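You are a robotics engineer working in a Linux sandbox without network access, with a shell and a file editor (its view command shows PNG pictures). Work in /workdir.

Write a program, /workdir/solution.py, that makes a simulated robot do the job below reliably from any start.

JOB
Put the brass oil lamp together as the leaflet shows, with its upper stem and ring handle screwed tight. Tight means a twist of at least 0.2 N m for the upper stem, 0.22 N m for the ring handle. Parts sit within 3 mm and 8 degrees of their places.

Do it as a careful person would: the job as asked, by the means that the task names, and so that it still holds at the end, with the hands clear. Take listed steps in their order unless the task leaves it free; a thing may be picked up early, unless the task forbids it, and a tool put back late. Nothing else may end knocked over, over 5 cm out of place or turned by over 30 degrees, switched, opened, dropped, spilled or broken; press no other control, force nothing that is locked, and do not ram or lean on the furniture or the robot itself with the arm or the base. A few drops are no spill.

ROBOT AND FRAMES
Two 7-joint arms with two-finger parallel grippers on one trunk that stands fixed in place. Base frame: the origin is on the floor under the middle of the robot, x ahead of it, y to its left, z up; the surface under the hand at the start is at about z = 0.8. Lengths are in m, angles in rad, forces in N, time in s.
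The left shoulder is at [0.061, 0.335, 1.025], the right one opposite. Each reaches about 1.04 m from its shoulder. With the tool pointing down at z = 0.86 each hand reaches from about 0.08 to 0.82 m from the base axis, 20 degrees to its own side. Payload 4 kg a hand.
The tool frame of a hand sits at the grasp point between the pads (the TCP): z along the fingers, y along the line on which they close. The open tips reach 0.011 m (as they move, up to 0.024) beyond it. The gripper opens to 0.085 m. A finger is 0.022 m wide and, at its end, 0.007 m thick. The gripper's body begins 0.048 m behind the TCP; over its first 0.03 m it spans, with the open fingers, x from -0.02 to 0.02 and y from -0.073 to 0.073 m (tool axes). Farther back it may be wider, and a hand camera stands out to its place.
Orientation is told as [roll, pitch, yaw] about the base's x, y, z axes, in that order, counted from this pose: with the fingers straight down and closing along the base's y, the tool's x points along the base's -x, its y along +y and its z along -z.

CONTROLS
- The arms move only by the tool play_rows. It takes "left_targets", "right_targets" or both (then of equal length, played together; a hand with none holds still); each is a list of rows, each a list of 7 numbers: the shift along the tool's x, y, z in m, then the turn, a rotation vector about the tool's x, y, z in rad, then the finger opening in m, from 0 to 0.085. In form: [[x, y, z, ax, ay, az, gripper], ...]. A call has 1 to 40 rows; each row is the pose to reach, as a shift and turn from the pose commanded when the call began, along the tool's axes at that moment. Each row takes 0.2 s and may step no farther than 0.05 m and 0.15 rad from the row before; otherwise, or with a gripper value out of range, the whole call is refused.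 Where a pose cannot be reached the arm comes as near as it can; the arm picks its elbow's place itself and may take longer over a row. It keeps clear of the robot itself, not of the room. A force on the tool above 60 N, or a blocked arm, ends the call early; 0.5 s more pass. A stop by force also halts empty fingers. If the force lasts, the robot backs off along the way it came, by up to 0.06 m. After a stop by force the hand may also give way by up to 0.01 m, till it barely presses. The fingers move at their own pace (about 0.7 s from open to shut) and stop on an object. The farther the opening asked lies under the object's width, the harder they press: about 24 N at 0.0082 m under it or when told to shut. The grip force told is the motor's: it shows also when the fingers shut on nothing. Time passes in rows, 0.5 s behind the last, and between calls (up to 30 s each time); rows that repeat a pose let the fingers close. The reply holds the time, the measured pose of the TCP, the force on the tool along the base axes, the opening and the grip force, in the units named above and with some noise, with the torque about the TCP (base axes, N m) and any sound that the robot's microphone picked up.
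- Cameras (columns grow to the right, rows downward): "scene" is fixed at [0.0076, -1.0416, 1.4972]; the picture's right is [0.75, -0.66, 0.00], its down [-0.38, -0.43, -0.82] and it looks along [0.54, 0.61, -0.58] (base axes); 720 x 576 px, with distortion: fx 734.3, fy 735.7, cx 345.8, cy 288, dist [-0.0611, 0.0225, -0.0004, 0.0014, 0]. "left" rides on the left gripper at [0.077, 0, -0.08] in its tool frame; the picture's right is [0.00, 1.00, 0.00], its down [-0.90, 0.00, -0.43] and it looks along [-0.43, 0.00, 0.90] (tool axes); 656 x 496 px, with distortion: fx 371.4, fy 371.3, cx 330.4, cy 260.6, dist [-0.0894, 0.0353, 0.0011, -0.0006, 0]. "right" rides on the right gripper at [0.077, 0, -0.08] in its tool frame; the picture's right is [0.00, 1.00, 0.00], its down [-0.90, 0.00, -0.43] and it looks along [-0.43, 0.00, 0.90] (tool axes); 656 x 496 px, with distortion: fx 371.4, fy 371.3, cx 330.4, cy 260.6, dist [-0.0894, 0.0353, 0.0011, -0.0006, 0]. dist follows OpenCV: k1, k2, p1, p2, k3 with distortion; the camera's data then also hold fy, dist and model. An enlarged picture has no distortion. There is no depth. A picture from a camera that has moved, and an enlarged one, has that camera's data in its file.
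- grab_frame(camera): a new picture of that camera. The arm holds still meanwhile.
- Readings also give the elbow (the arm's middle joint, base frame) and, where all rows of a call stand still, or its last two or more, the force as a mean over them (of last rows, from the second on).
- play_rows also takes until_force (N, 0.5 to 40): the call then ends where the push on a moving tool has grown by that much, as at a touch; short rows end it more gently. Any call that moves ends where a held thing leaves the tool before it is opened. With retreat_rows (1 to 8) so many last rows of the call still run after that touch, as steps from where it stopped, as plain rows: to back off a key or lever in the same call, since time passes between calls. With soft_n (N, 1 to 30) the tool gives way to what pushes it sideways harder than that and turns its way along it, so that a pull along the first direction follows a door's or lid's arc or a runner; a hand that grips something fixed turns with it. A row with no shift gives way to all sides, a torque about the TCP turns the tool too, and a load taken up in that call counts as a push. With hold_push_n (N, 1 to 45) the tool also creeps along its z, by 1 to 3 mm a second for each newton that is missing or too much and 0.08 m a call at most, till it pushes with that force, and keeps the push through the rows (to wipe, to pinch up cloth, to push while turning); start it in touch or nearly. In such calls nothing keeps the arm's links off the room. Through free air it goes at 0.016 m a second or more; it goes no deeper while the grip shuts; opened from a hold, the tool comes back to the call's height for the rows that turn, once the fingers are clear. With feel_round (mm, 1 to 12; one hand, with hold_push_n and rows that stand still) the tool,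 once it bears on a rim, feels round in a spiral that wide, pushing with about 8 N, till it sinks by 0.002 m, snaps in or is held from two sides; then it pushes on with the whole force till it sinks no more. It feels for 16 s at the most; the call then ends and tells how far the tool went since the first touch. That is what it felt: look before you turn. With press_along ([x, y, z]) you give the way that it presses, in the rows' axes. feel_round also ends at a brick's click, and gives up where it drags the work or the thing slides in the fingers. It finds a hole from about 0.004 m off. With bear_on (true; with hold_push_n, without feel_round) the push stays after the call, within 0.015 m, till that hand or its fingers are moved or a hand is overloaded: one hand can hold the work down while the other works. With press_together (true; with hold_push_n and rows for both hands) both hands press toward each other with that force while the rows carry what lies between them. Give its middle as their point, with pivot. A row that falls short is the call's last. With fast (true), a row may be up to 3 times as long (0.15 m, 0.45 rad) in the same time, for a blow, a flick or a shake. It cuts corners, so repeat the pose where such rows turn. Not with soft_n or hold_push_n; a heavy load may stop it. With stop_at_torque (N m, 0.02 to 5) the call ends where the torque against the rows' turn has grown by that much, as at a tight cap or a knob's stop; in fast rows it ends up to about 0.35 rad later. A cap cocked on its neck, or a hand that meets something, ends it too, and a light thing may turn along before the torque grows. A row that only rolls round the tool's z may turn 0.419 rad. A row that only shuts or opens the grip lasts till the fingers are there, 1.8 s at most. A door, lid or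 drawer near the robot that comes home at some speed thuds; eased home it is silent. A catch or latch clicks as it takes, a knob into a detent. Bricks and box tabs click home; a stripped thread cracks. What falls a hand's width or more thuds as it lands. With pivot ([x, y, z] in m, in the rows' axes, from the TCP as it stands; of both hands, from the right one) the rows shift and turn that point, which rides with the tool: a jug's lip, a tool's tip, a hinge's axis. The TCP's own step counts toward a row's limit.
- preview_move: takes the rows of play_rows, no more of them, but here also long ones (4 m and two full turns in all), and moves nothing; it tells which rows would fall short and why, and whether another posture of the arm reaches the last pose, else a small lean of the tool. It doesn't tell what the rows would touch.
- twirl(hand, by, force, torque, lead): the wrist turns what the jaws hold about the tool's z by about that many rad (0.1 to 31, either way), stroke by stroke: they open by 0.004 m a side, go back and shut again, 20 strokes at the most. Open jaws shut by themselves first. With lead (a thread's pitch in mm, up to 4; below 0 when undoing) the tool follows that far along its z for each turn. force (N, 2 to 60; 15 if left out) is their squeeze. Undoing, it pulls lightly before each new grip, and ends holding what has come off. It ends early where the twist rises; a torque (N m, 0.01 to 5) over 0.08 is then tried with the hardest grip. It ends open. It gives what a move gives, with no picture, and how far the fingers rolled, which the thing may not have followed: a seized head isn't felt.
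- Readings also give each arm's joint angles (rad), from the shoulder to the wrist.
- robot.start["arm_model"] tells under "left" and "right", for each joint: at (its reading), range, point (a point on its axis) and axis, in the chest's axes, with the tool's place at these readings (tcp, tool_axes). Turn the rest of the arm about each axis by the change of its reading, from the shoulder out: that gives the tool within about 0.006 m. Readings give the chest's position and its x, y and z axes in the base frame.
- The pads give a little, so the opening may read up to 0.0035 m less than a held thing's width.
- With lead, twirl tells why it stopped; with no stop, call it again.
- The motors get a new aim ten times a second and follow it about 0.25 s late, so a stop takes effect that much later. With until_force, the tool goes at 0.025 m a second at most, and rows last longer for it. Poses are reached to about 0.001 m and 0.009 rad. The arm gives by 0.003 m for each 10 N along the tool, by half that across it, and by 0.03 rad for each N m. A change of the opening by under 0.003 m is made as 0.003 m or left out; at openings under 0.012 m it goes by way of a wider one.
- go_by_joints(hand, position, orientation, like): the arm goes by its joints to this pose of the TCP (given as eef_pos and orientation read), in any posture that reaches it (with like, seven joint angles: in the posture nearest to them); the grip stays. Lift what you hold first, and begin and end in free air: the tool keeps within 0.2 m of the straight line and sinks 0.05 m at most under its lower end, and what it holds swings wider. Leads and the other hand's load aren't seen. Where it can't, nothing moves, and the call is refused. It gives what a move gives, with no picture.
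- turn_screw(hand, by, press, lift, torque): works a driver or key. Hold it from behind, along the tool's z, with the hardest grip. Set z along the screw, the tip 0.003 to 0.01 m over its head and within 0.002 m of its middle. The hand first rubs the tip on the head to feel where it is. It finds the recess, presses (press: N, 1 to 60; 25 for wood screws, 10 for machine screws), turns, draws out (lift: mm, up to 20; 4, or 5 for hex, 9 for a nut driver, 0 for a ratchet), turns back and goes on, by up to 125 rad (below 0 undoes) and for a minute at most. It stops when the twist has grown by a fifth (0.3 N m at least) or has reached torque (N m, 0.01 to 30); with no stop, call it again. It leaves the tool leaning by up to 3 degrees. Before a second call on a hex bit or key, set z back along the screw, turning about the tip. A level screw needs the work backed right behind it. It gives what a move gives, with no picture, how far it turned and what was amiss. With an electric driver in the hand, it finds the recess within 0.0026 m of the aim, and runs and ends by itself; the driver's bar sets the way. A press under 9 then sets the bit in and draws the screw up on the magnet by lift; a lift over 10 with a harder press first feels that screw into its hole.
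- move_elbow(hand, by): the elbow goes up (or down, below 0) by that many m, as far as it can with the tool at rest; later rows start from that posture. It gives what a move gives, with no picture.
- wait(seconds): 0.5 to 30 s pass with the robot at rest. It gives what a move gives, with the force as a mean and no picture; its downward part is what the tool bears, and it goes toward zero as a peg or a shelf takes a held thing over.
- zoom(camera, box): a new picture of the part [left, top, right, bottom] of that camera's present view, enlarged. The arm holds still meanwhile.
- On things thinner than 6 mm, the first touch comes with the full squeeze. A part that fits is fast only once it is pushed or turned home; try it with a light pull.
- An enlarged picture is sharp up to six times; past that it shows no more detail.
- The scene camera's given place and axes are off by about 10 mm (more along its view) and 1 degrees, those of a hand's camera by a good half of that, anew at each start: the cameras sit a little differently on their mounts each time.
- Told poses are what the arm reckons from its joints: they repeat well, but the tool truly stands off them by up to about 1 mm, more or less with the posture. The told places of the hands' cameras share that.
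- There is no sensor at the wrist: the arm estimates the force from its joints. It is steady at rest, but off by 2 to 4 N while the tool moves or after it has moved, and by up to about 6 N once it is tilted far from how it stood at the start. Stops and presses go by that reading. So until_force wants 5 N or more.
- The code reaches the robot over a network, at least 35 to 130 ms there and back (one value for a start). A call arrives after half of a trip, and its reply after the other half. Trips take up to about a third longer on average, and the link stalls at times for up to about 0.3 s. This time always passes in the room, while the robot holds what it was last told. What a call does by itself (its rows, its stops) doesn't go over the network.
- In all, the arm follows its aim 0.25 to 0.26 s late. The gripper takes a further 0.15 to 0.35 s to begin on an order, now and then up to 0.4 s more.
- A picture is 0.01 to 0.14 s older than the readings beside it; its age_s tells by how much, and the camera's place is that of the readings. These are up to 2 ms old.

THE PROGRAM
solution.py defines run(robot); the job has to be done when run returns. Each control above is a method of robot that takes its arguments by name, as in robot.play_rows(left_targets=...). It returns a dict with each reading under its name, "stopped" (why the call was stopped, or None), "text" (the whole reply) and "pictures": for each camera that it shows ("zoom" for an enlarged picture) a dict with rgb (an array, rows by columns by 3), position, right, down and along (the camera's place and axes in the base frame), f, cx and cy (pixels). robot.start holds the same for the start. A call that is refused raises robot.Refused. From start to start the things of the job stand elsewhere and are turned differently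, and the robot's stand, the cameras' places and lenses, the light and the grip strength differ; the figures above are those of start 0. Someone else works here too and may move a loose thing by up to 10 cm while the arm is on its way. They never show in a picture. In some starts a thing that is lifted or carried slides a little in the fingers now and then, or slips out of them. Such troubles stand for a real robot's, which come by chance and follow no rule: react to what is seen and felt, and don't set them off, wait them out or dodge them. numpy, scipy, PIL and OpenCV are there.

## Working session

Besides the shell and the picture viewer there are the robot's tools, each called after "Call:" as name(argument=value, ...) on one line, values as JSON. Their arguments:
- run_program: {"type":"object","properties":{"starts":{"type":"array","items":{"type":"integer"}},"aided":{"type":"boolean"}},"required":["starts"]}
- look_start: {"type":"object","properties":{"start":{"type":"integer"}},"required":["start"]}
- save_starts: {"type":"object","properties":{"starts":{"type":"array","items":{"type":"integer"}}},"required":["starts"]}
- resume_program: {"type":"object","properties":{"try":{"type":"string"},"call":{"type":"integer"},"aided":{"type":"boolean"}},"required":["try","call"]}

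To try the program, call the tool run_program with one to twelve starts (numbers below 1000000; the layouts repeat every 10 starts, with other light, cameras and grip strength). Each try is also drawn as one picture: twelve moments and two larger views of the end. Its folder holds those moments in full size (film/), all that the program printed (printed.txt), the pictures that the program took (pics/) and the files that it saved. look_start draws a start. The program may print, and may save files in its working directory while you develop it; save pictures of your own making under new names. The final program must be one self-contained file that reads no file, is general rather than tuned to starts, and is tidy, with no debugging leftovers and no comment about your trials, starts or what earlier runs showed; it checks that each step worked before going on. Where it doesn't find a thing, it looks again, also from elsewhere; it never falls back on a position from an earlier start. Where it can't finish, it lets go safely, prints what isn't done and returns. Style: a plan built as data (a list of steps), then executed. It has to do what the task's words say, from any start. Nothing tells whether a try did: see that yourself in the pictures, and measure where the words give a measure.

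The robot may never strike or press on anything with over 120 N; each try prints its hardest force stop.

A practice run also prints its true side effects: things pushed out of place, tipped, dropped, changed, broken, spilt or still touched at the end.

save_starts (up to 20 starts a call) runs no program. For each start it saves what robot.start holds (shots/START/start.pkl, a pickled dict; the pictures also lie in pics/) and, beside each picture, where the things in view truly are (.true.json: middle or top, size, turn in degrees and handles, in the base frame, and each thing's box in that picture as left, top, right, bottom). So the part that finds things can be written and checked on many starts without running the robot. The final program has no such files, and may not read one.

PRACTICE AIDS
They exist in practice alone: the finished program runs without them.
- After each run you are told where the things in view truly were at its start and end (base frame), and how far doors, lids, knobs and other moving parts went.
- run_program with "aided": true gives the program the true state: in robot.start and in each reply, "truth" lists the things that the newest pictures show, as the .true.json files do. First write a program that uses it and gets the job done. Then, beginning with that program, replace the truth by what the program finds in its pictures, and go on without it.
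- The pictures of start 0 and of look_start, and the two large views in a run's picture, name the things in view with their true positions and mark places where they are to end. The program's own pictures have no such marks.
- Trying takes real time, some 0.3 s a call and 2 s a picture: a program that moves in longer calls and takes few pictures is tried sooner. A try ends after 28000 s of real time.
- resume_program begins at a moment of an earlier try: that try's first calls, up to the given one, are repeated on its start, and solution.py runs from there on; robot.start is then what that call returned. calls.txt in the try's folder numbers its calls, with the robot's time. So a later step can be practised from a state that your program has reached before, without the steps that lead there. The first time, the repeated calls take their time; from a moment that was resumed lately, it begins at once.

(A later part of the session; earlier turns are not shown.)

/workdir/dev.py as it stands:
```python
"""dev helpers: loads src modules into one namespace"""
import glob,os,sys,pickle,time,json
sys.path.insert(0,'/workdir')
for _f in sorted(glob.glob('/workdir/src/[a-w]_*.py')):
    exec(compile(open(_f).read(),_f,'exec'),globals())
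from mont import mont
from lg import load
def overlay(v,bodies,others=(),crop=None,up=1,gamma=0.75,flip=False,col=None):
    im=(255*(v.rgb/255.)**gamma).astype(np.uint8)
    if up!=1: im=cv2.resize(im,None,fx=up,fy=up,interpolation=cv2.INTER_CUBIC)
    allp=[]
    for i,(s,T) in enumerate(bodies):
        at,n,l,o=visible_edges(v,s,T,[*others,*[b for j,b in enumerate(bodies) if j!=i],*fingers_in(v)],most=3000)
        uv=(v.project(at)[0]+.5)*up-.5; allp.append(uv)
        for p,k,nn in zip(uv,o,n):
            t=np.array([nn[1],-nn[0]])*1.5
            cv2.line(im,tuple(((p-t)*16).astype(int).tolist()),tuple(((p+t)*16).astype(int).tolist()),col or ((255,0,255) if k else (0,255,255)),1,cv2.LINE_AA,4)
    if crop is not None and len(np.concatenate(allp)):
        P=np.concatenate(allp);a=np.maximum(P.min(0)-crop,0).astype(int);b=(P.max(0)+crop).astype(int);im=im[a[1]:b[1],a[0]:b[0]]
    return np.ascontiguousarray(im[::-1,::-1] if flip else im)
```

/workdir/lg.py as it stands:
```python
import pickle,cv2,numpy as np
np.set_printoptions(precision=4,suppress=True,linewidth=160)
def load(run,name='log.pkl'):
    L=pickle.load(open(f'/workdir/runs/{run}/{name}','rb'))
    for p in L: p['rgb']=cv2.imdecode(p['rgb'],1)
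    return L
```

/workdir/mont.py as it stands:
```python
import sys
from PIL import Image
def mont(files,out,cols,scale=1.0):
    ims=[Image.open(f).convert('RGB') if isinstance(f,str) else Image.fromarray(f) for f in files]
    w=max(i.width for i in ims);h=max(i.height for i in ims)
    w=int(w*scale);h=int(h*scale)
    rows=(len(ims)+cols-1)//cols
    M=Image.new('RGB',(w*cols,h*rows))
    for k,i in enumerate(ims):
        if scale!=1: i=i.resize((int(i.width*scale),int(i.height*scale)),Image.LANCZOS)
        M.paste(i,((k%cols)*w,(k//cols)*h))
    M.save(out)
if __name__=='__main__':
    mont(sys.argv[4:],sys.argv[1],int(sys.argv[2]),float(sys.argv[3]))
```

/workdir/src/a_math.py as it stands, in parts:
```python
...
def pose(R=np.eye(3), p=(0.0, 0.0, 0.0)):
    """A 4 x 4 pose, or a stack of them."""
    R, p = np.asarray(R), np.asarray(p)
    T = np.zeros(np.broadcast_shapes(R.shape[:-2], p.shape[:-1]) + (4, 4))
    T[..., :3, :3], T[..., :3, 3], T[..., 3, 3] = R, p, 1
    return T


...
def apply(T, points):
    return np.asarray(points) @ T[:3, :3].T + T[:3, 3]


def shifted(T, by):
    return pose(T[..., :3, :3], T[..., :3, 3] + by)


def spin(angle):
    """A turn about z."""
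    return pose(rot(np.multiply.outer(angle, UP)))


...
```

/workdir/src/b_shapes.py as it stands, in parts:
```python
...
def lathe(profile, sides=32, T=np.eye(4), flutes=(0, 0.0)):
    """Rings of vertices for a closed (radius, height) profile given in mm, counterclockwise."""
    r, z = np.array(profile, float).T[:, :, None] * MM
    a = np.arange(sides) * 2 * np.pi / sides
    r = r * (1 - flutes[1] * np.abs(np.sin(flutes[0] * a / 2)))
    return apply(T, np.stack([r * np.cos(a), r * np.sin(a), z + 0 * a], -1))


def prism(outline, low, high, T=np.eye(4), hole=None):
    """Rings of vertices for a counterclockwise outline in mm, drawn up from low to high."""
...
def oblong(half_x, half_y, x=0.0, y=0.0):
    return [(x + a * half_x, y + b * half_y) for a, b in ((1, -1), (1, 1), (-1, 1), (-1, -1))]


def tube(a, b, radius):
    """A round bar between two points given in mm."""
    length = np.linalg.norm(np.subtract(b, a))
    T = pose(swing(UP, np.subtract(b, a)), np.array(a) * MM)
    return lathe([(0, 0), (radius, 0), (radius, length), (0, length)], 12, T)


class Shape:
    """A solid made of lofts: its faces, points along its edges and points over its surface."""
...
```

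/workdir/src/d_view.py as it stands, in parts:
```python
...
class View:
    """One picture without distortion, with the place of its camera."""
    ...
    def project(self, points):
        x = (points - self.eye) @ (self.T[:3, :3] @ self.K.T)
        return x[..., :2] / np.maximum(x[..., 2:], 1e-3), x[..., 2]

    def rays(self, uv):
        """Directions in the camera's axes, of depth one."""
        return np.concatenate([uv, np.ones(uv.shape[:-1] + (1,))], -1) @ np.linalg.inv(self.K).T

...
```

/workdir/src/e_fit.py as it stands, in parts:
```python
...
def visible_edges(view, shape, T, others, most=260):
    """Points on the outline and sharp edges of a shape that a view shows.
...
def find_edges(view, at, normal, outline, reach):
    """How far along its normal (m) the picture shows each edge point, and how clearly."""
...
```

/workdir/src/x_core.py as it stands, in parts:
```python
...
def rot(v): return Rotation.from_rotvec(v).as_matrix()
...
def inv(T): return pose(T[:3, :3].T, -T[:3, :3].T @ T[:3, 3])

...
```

View /workdir/tmp/a.png

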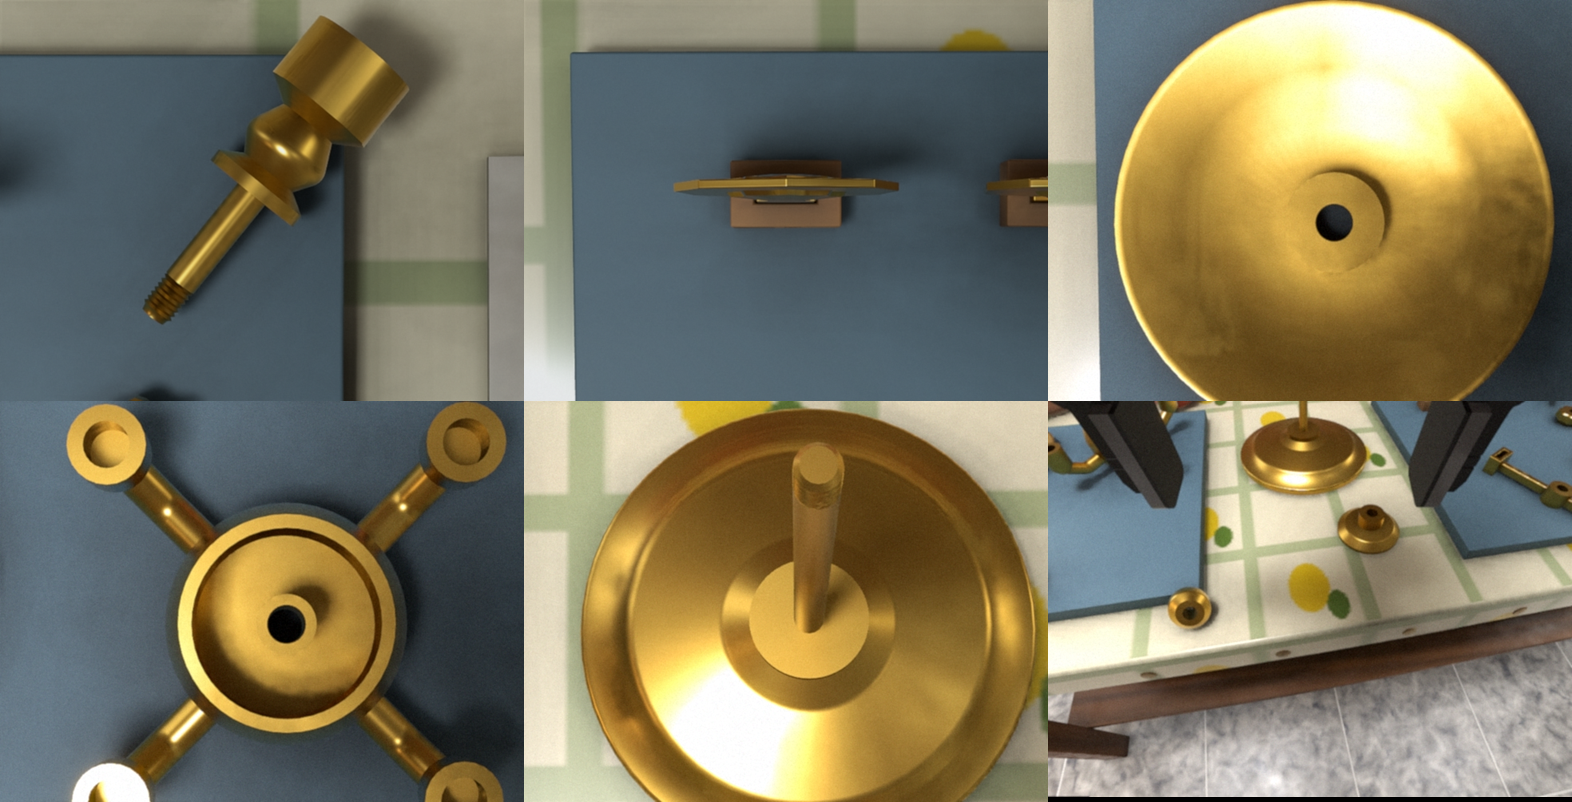

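```bash
cd /workdir; cat > tmp/model.py <<'EOF'
from dev import *
np.set_printoptions(precision=1,suppress=True,linewidth=200)
def ring(R,r,z): 
    a=np.arange(16)*2*np.pi/16
    return lathe(np.c_[R+r*np.cos(a),r*np.sin(a)],32,pose(rot([np.pi/2,0,0]),(0,0,z*MM)))
def font(p):
    L=[lathe([(p[0],0),(p[1],0),(p[2],p[3]),(p[4],p[5]),(p[6],p[7]),(p[8],40),(p[9],40),(p[9],6),(p[10],6),(p[10],p[11]),(p[0],p[11])])]
    for k in range(4):
        S=spin(k*np.pi/2)
        L+=[apply(S,tube((24,0,p[12]),(p[13],0,p[14]),p[15])),apply(S,tube((p[13],0,p[14]),(p[16],0,p[17]),p[15])),
            lathe([(0,p[18]),(p[19],p[18]),(p[20],p[21]),(p[20],p[22]),(p[23],p[22]),(p[23],p[22]-11),(0,p[22]-11)],20,S@pose(p=(p[24]*MM,0,0)))]
    return L
def bar(p):
    return [lathe([(p[0],0),(p[1],0),(p[1],p[2]),(p[0],p[2])])]+[f for s in (1,-1) for f in (prism(oblong((p[5]-p[6]-9)/2,p[3],s*(p[5]-p[6]+9)/2),p[4],p[10]),prism(oblong(p[6],p[7],s*p[5]),0,p[11],hole=oblong(p[8],p[9],s*p[5])))]
SH=pose(np.array([[0,0,1],[1,0,0],[0,1,0.]]))
def shade(p):
    half=[(p[0],p[1]),(p[2],p[3]),(p[4],p[5]),(p[6],p[7])]
    return [prism(half+[(0,p[8])]+[(-a,b) for a,b in half[::-1]],-p[9],p[9],SH),prism(oblong(p[10],p[11]/2,0,p[11]/2),-2,2,SH)]
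M={
'upper stem':(lambda p:[lathe([(4,0),(p[0],0),(p[0],p[1]),(p[2],p[3]),(p[4],p[5]),(p[6],p[7]),(p[8],p[9]),(p[8],p[10]),(p[11],p[10]),(p[11],p[12]),(p[13],p[14]),(0,p[14]),(0,12),(4,12)],24)],[13.3,16,7,21,10.5,28,7,35,12.5,38.5,41,4,74.5,2.8,76]),
'ring handle':(lambda p:[lathe([(4,0),(p[0],0),(p[0],p[1]),(p[2],p[3]),(0,p[3]),(0,10),(4,10)],24),ring(p[4],p[5],p[6])],[11.5,11,6,18,16.8,3.7,34.5]),
'fluted collar':(lambda p:[lathe([(p[0],p[1]),(p[2],p[1]),(p[3],p[4]),(p[3],p[5]),(p[6],p[7]),(p[0],p[7])],32,flutes=(8,p[9]/100)),lathe([(5,0),(p[8],0),(p[8],p[1]),(5,p[1])])],[5,3.5,13,14.2,4.5,11,13,12,10,10]),
'shade bar':(bar,[4.7,10.5,16,2.7,5,57,6.5,12.5,2.6,8.6,11,16]),
'lamp shade':(shade,[8,14,23,27,27,48,21,66,73,1,7.5,15]),
'font lid':(lambda p:[lathe([(p[0],0),(p[1],0),(p[1],p[2]),(p[3],p[4]),(p[5],p[6]),(p[5],p[7]),(p[0],p[7])])],[4.8,27,2,20.5,8,10.5,10.5,20]),
'baluster':(lambda p:[lathe([(p[0],0),(p[1],0),(p[1],p[2]),(p[3],p[4]),(p[5],p[6]),(p[7],p[8]),(p[9],p[10]),(p[11],p[12]),(p[11],38),(p[0],38)])],[5,15,3.5,9,7,16,15,16,18,10,32,14.5,34.5]),
'drip pan':(lambda p:[lathe([(p[0],0),(p[1],0),(p[2],p[3]),(p[2],p[4]),(p[2]-1.5,p[4]),(30,3),(p[5],p[6]),(p[5],p[7]),(p[0],p[7])],48)],[4.8,30,55,6,8,12,3,16]),
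'oil font':(font,[4.8,14,24,5,28,16,28,24,25,21.5,7,34,12,42,12,4,55,22,21,6,9.3,25,40,5.2,57.5]),
'wick holder':(lambda p:[lathe([(0,0),(4.5,0),(4.5,10),(p[0],10),(p[0],p[1]),(p[2],p[3]),(0,p[3])],24)],[8,26,3.5,29]),
'brass bead':(lambda p:[lathe([(p[0],0),(p[1],0),(p[2],p[3]),(p[4],p[5]),(p[6],p[7]),(p[0],p[7])])],[4.8,9,13.5,5.5,13.5,12.5,9,18]),
'lamp foot':(lambda p:[lathe([(0,0),(p[0],0),(p[0],p[1]),(p[2],p[3]),(p[4],p[5]),(p[6],p[7]),(p[8],p[9]),(p[10],p[11]),(p[10],p[12]),(4,p[12]),(4,171),(3,172),(0,172)],48)],[65,3,62,6,52,13,23,20,15,25,16,26,28]),
}
P0={'upper stem':((.708,-.39,.826),rot([0,0,146*DEG])@rot([0,92*DEG,0])),'ring handle':((.565,-.351,.822),rot([0,0,-102*DEG])@rot([0,101*DEG,0])@rot([0,0,np.pi/2])),
'fluted collar':((.646,-.362,.82),rot([0,0,92*DEG])),'shade bar':((.53,-.261,.822),rot([0,0,30*DEG])),'lamp shade':((.7,-.22,.8505),np.eye(3)),'font lid':((.535,-.095,.81),np.eye(3)),
'baluster':((.509,.169,.833),np.eye(3)),'drip pan':((.675,.24,.822),np.eye(3)),'oil font':((.66,.11,.834),rot([0,0,np.pi/4])),'wick holder':((.52,.27,.8185),np.eye(3)),'brass bead':((.478,.046,.814),rot([0,0,-155*DEG])@rot([0,56*DEG,0])),'lamp foot':((.65,-.06,.886),np.eye(3))}
mount={'left':pose(rot(np.array([-1.7,-3.6,3.6])*MM),np.array([-3.6,-6.1,7.7])*MM),'right':pose(rot(np.array([-2.,6.3,3.2])*MM),np.array([-.5,3.4,1.7])*MM)}
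off={'left':np.array([1.3,.8,-1.7]),'right':np.array([-1.4,-.5,-2.0])}
def views_of(run):
    V={}
    for p in load(run):
        if p['tag'].endswith(('top','side')):
            v=View(p,p['hand'],mount[p['hand']],.085); v.T=shifted(v.T,off[p['hand']]*MM); v.tag=p['tag']; V.setdefault(p['tag'].rsplit(' ',1)[0],[]).append(v)
    return V
def tune(name,V,p=None,its=(2,1.5,1,1,.6,.6)):
    B,p0=M[name];p0=np.array(p0 if p is None else p,float);p=p0.copy();S=Shape(*B(p))
    c,R=P0[name];T=pose(R,np.array(c)-R@S.middle)
    upright=R[2,2]>.99
    oth=[(Shape(prism(oblong(115,130),0,14)),pose(p=(.615,.17,.8)))] if name=='wick holder' else [(Shape(prism(oblong(8,13.5),0,13)),pose(p=(.7,-.22,.814)))] if name=='lamp shade' else []
    T,s=fit(S,T,V,oth,(4,3,2,2,1),(.003,)*3+((.005,.005,.1) if upright else (.2,)*3))
    print(name,'centre err',(apply(T,S.middle)-c)*1000,'axis',T[:3,2].round(3).tolist())
    Ts=[T]*len(V)
    for reach in its:
        S=Shape(*B(p));D=[]
        for i in range(len(p)):
            for d in (.01,-.01):
                q=p.copy();q[i]+=d;S2=Shape(*B(q))
                if len(S2.edge_at)==len(S.edge_at): D.append((S2.edge_at-S.edge_at)/d/MM);break
            else: D.append(0*S.edge_at)
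        D=np.array(D);tree=cKDTree(S.edge_at);Js=[];G=[];W=[]
        for k,v in enumerate(V):
            at,n,l,o=visible_edges(v,S,Ts[k],oth,600);g,st=find_edges(v,at,n,o,reach*MM)
            uv,_=v.project(at);push=np.c_[n,-(n*v.rays(uv)[:,:2]).sum(1)]@v.T[:3,:3].T
            idx=tree.query(apply(inv(Ts[k]),at))[1]
            J=np.zeros((len(at),len(p)+2*len(V)));J[:,:len(p)]=np.einsum('pnk,nk->np',D[:,idx],push@T[:3,:3]);J[:,len(p)+2*k:len(p)+2*k+2]=push@v.T[:3,:2]
            Js.append(J);G.append(g/MM);W.append(np.maximum(st,0)*l/MM)
        J,G,W=map(np.concatenate,(Js,G,W));x=np.zeros(J.shape[1])
        for sc in (1,.6,.4,.3,.3):
            w=W/(1+((G-J@x)/(sc*reach))**2)**2
            x=np.linalg.solve(J.T@(J*w[:,None])+np.eye(len(x))*.15,J.T@(w*G)-.15*np.r_[p-p0,np.zeros(2*len(V))])
        p+=x[:len(p)]
        Ts=[shifted(Ts[k],v.T[:3,:2]@x[len(p)+2*k:len(p)+2*k+2]*MM) for k,v in enumerate(V)]
    S=Shape(*B(p));print('   ',p)
    return [overlay(v,[(S,T)],oth,crop=12,flip='side' in v.tag) for v,T in zip(V,Ts)]
if __name__=='__main__':
    V=views_of('004_start0');V3=views_of('003_start0');ims=[]
    for n in sys.argv[1:] or M: ims+=tune(n,V[n]+(V3[n] if n in('brass bead',) else []))
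    mont(ims[:12],'tmp/a.png',4,.7)
    if ims[12:]: mont(ims[12:],'tmp/b.png',4,.7)
EOF
PYTHONPATH=. python3 tmp/model.py
```

```text
Traceback (most recent call last):
  File "/workdir/tmp/model.py", line 1, in <module>
    from dev import *
  File "/workdir/dev.py", line 5, in <module>
    exec(compile(open(_f).read(),_f,'exec'),globals())
    ~~~~^^^^^^^^^^^^^^^^^^^^^^^^^^^^^^^^^^^^^^^^^^^^^^
  File "/workdir/src/a_math.py", line 5, in <module>
    import cv2
ModuleNotFoundError: No module named 'cv2'
```

View /workdir/tmp/a.png

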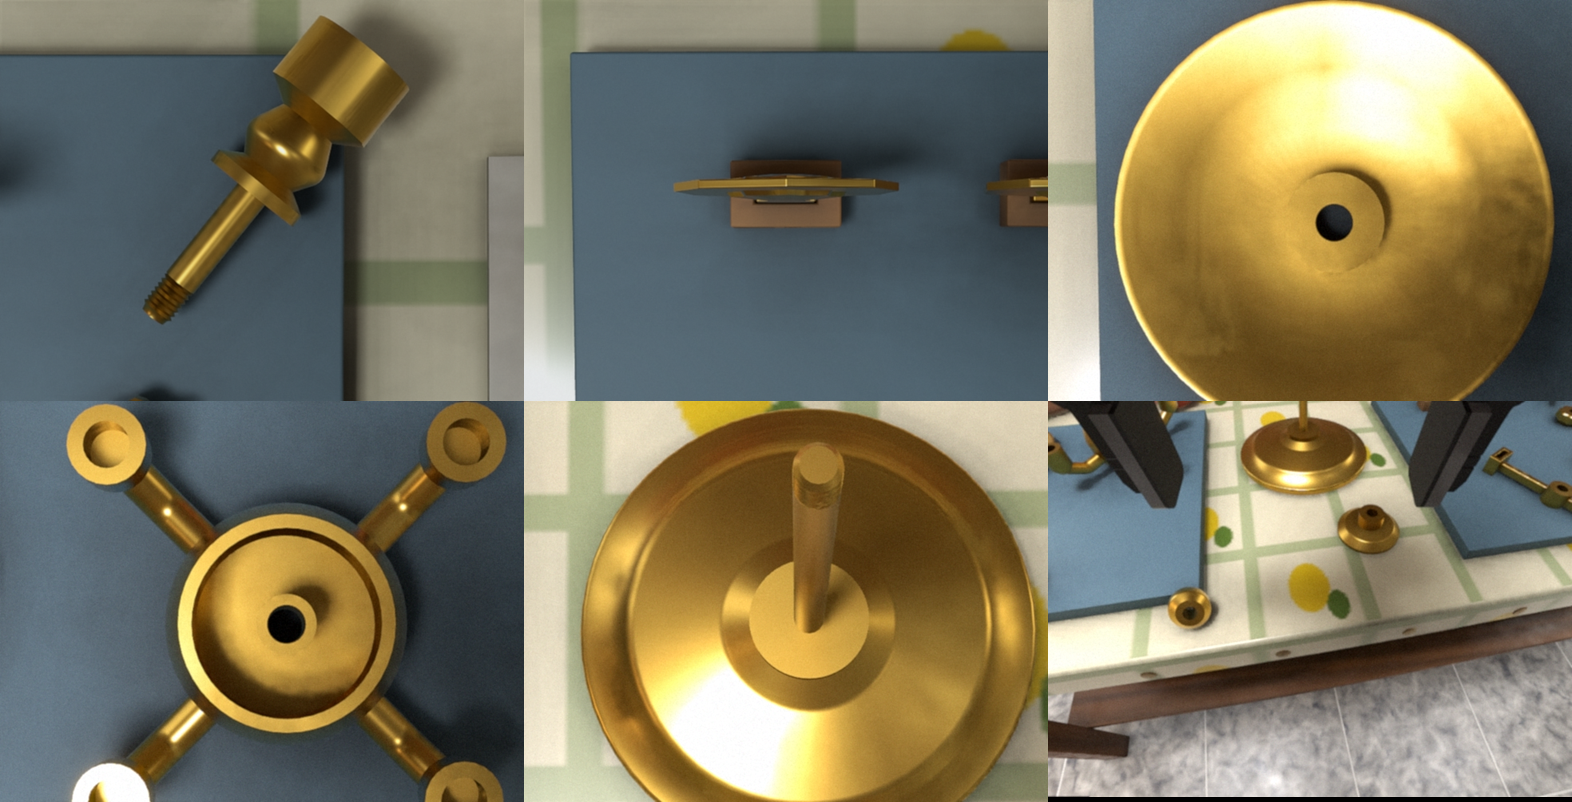

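View /workdir/tmp/b.png

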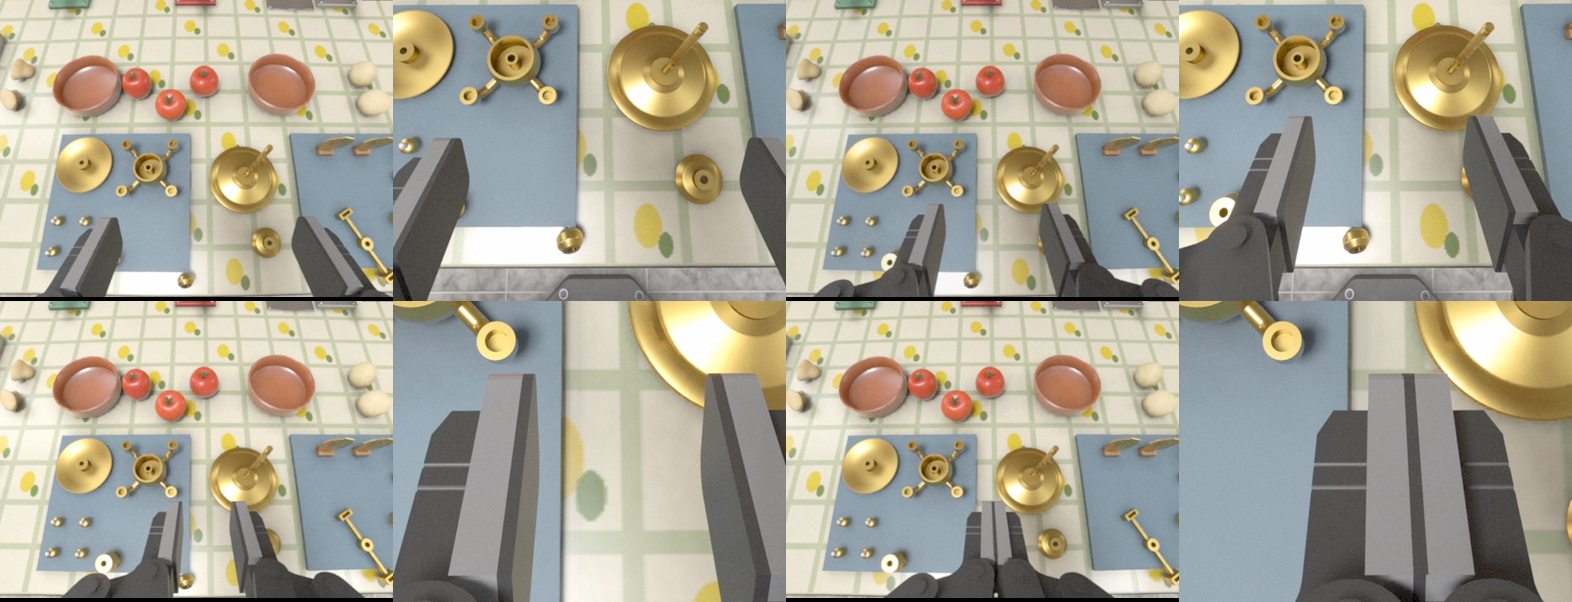

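```bash
cd /workdir; python3 -m tmp.model
```

```text
upper stem centre err [ 0.9 -0.3 -0.1] axis [-0.787, 0.617, -0.023]
    [13.1 16.4  7.1 20.3 10.4 28.   6.8 34.3 11.9 37.4 40.3  3.8 74.5  3.3 75.8]
ring handle centre err [ 0.   0.1 -0.9] axis [-0.227, -0.956, -0.184]
    [11.  11.5  6.  17.9 16.   3.2 34.7]
fluted collar centre err [-0.2 -0.6  0.2] axis [0.001, -0.0, 1.0]
    [ 5.   3.6 13.  14.5  4.2 10.5 13.  11.5 10.  10.7]
shade bar centre err [ 0.1 -0.3 -2.7] axis [-0.002, -0.002, 1.0]
    [ 4.1 10.4 14.4  2.9  3.2 58.2  5.4 12.5  2.6  8.6  9.9 16.2]
lamp shade centre err [-0.2 -0.3 -0.4] axis [-0.001, 0.001, 1.0]
    [ 8.1 13.8 23.6 28.  26.8 49.1 20.4 65.6 73.3  1.   7.7 13.3]
font lid centre err [ 0.9 -0.3 -0.9] axis [0.0, -0.0, 1.0]
    [ 4.5 26.   2.8 20.2  7.7 10.  10.  19.9]
baluster centre err [0.1 1.  0.9] axis [-0.0, -0.001, 1.0]
    [ 4.5 14.   3.8  9.2  7.  14.9 14.9 14.9 17.7  9.8 31.9 13.1 33.9]
drip pan centre err [0.2 0.2 0.2] axis [-0.006, 0.002, 1.0]
    [ 4.3 30.  54.2  8.3  8.  12.1  1.6 15.4]
oil font centre err [ 0.7 -0.6 -0.1] axis [-0.007, 0.003, 1.0]
    [ 4.2 14.  23.6  5.7 27.7 16.  26.6 23.9 25.3 21.8  7.1 34.3 13.9 42.5 13.2  4.7 55.5 21.  20.9  5.9  9.1 25.3 40.   5.3 57.9]
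wick holder centre err [ 0.  -0.5  0.8] axis [0.0, -0.0, 1.0]
    [ 7.9 25.8  3.5 29. ]
brass bead centre err [0.1 0.1 0. ] axis [-0.804, -0.239, 0.544]
    [ 4.6  8.4 13.4  5.  13.5 12.2  9.  17.8]
lamp foot centre err [ 0.2 -0.7  0.4] axis [-0.002, -0.001, 1.0]
    [65.   3.7 64.1  6.3 51.9 12.9 23.  20.  15.8 23.4 16.1 26.1 27.3]
```

View /workdir/tmp/a.png

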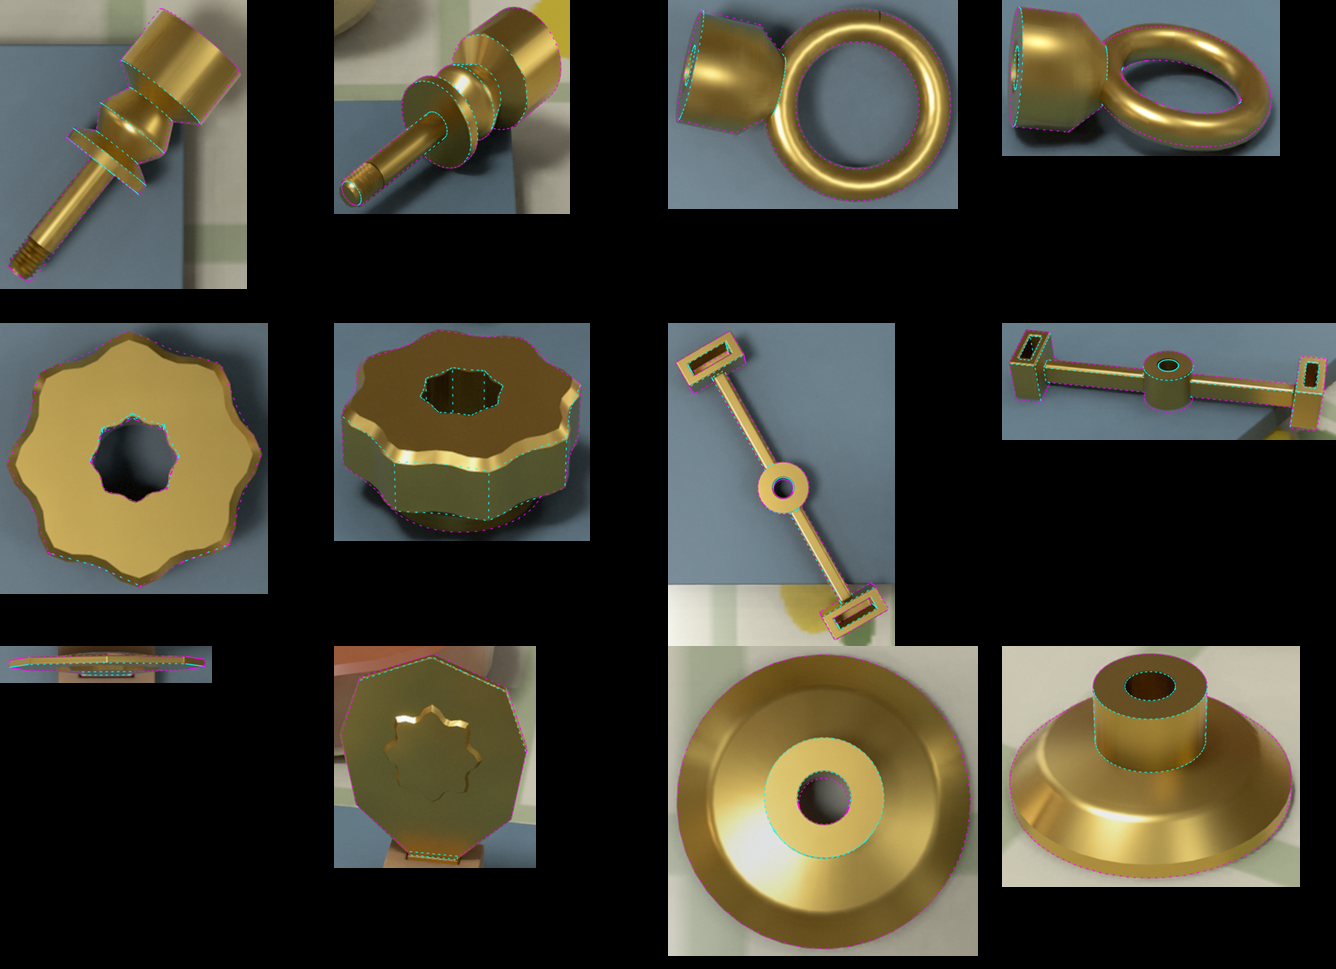

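View /workdir/tmp/b.png

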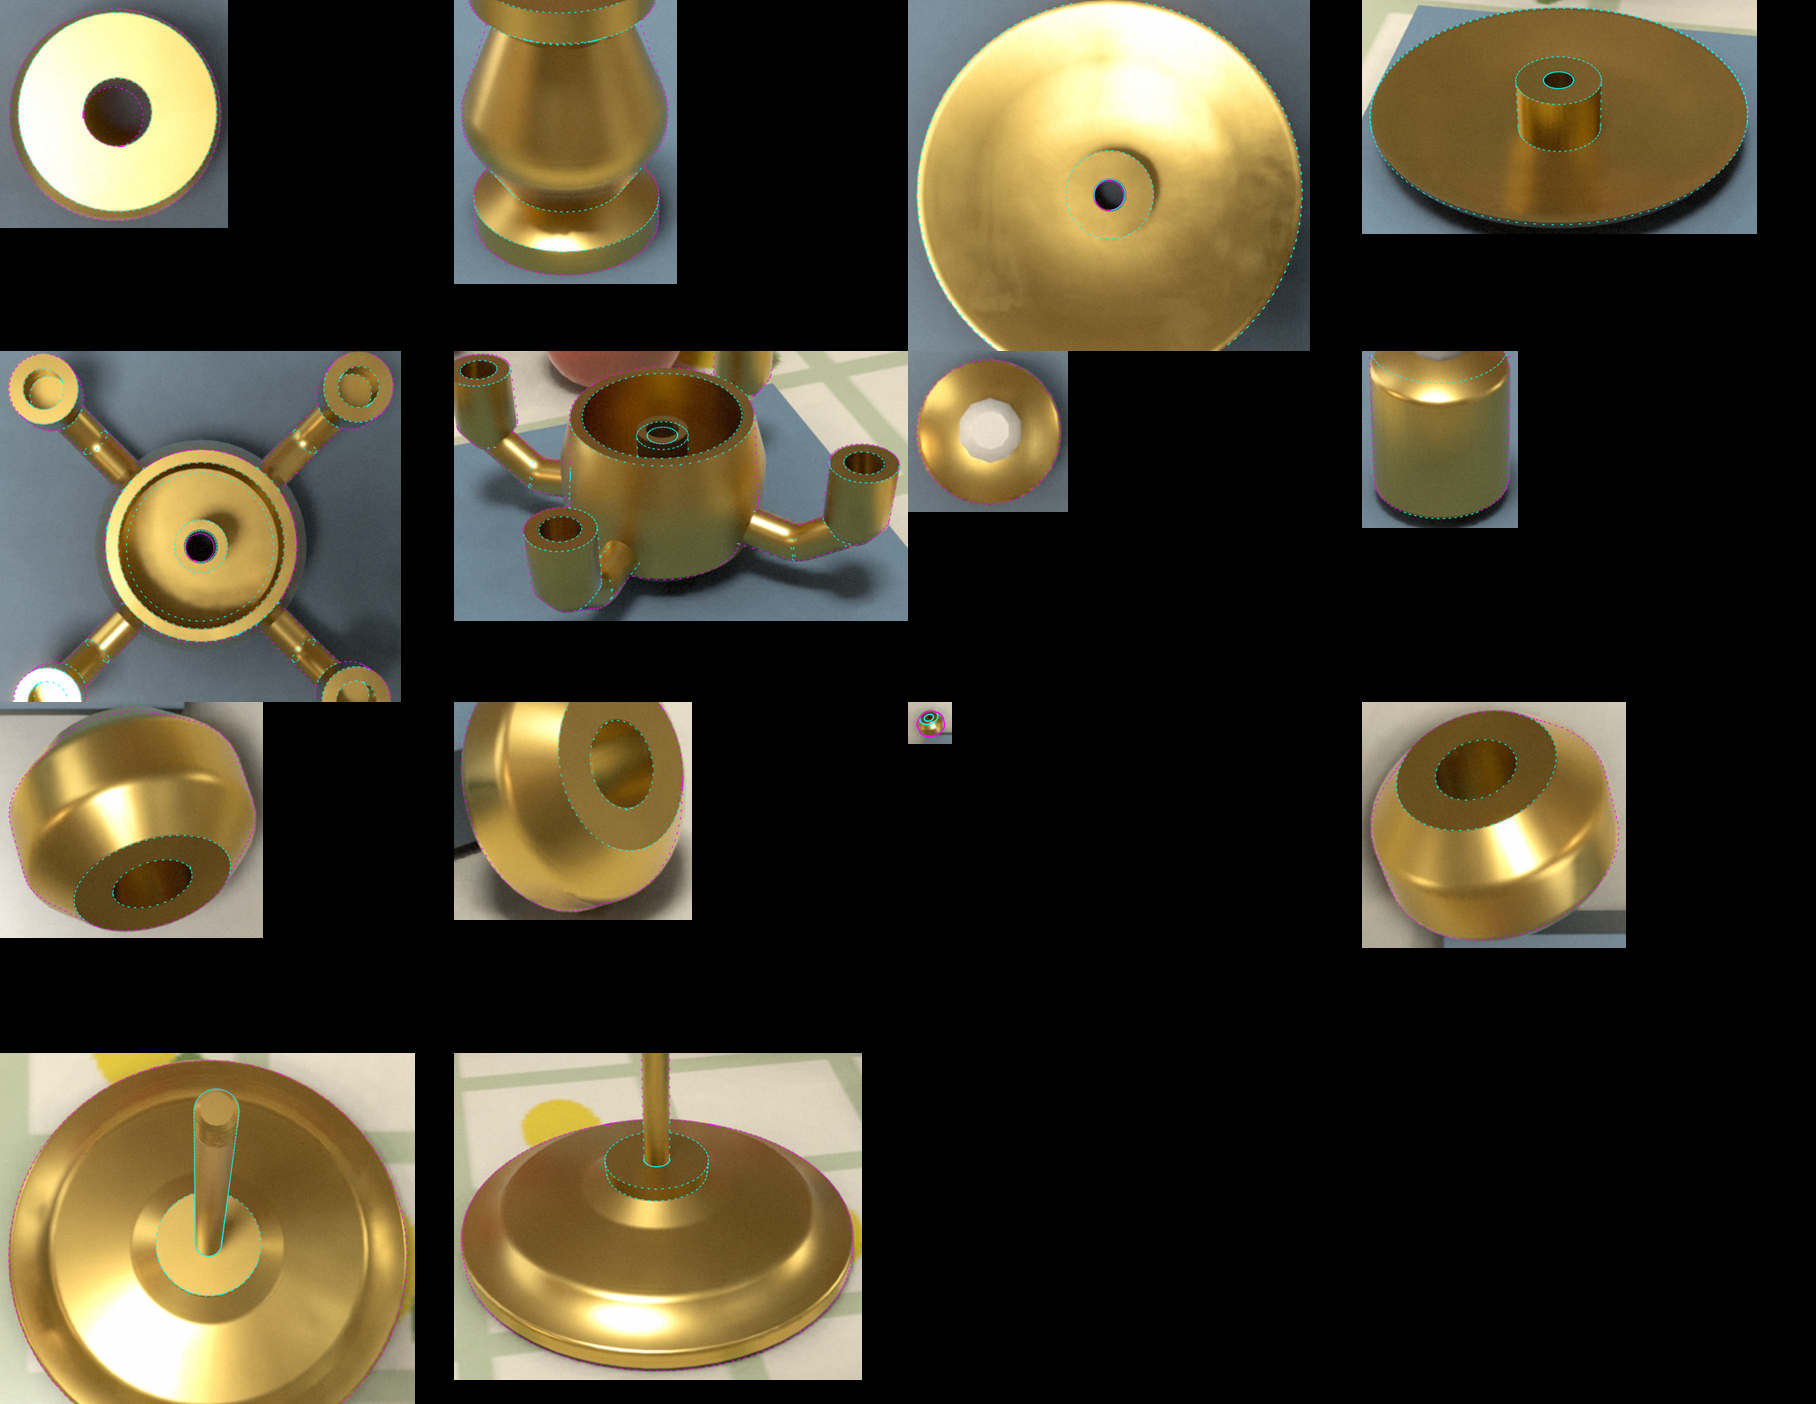

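```bash
cd /workdir && ls -la && ls src tmp runs && wc -l src/*.py tmp/*.py *.py
```

```text
total 60
drwxr-xr-x  8 agent agent 4096 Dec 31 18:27 .
drwxr-xr-x 22 root  root  4096 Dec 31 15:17 ..
-rw-r--r--  1 agent agent 1192 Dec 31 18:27 dev.py
-rw-r--r--  1 agent agent  244 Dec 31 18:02 lg.py
-rw-r--r--  1 agent agent  610 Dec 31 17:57 mont.py
drwxr-xr-x  2 agent agent 4096 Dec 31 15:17 pics
drwxr-xr-x 12 agent agent 4096 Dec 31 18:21 runs
drwxr-xr-x 12 agent agent 4096 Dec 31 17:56 shots
-rw-r--r--  1 agent agent 7559 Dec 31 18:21 solution.py
drwxr-xr-x  2 agent agent 4096 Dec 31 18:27 src
drwxr-xr-x  3 agent agent 4096 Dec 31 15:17 start0
drwxr-xr-x  2 agent agent 4096 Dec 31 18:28 tmp
-rw-r--r--  1 agent agent  626 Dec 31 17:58 truths.py
runs:
002_start0
003_start0
004_start0
005_start0
005_start1
005_start3
005_start7
006_start0
007_start0
008_start0

src:
a_math.py
b_shapes.py
c_parts.py
d_view.py
e_fit.py
x_core.py

tmp:
a.png
b.png
c.png
cal.py
e1.py
left.png
model.py
right.png
   86 src/a_math.py
   79 src/b_shapes.py
    3 src/c_parts.py
   58 src/d_view.py
  125 src/e_fit.py
  121 src/x_core.py
   82 tmp/cal.py
   24 tmp/e1.py
   78 tmp/model.py
   20 dev.py
    6 lg.py
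   14 mont.py
  145 solution.py
   12 truths.py
  853 total
```

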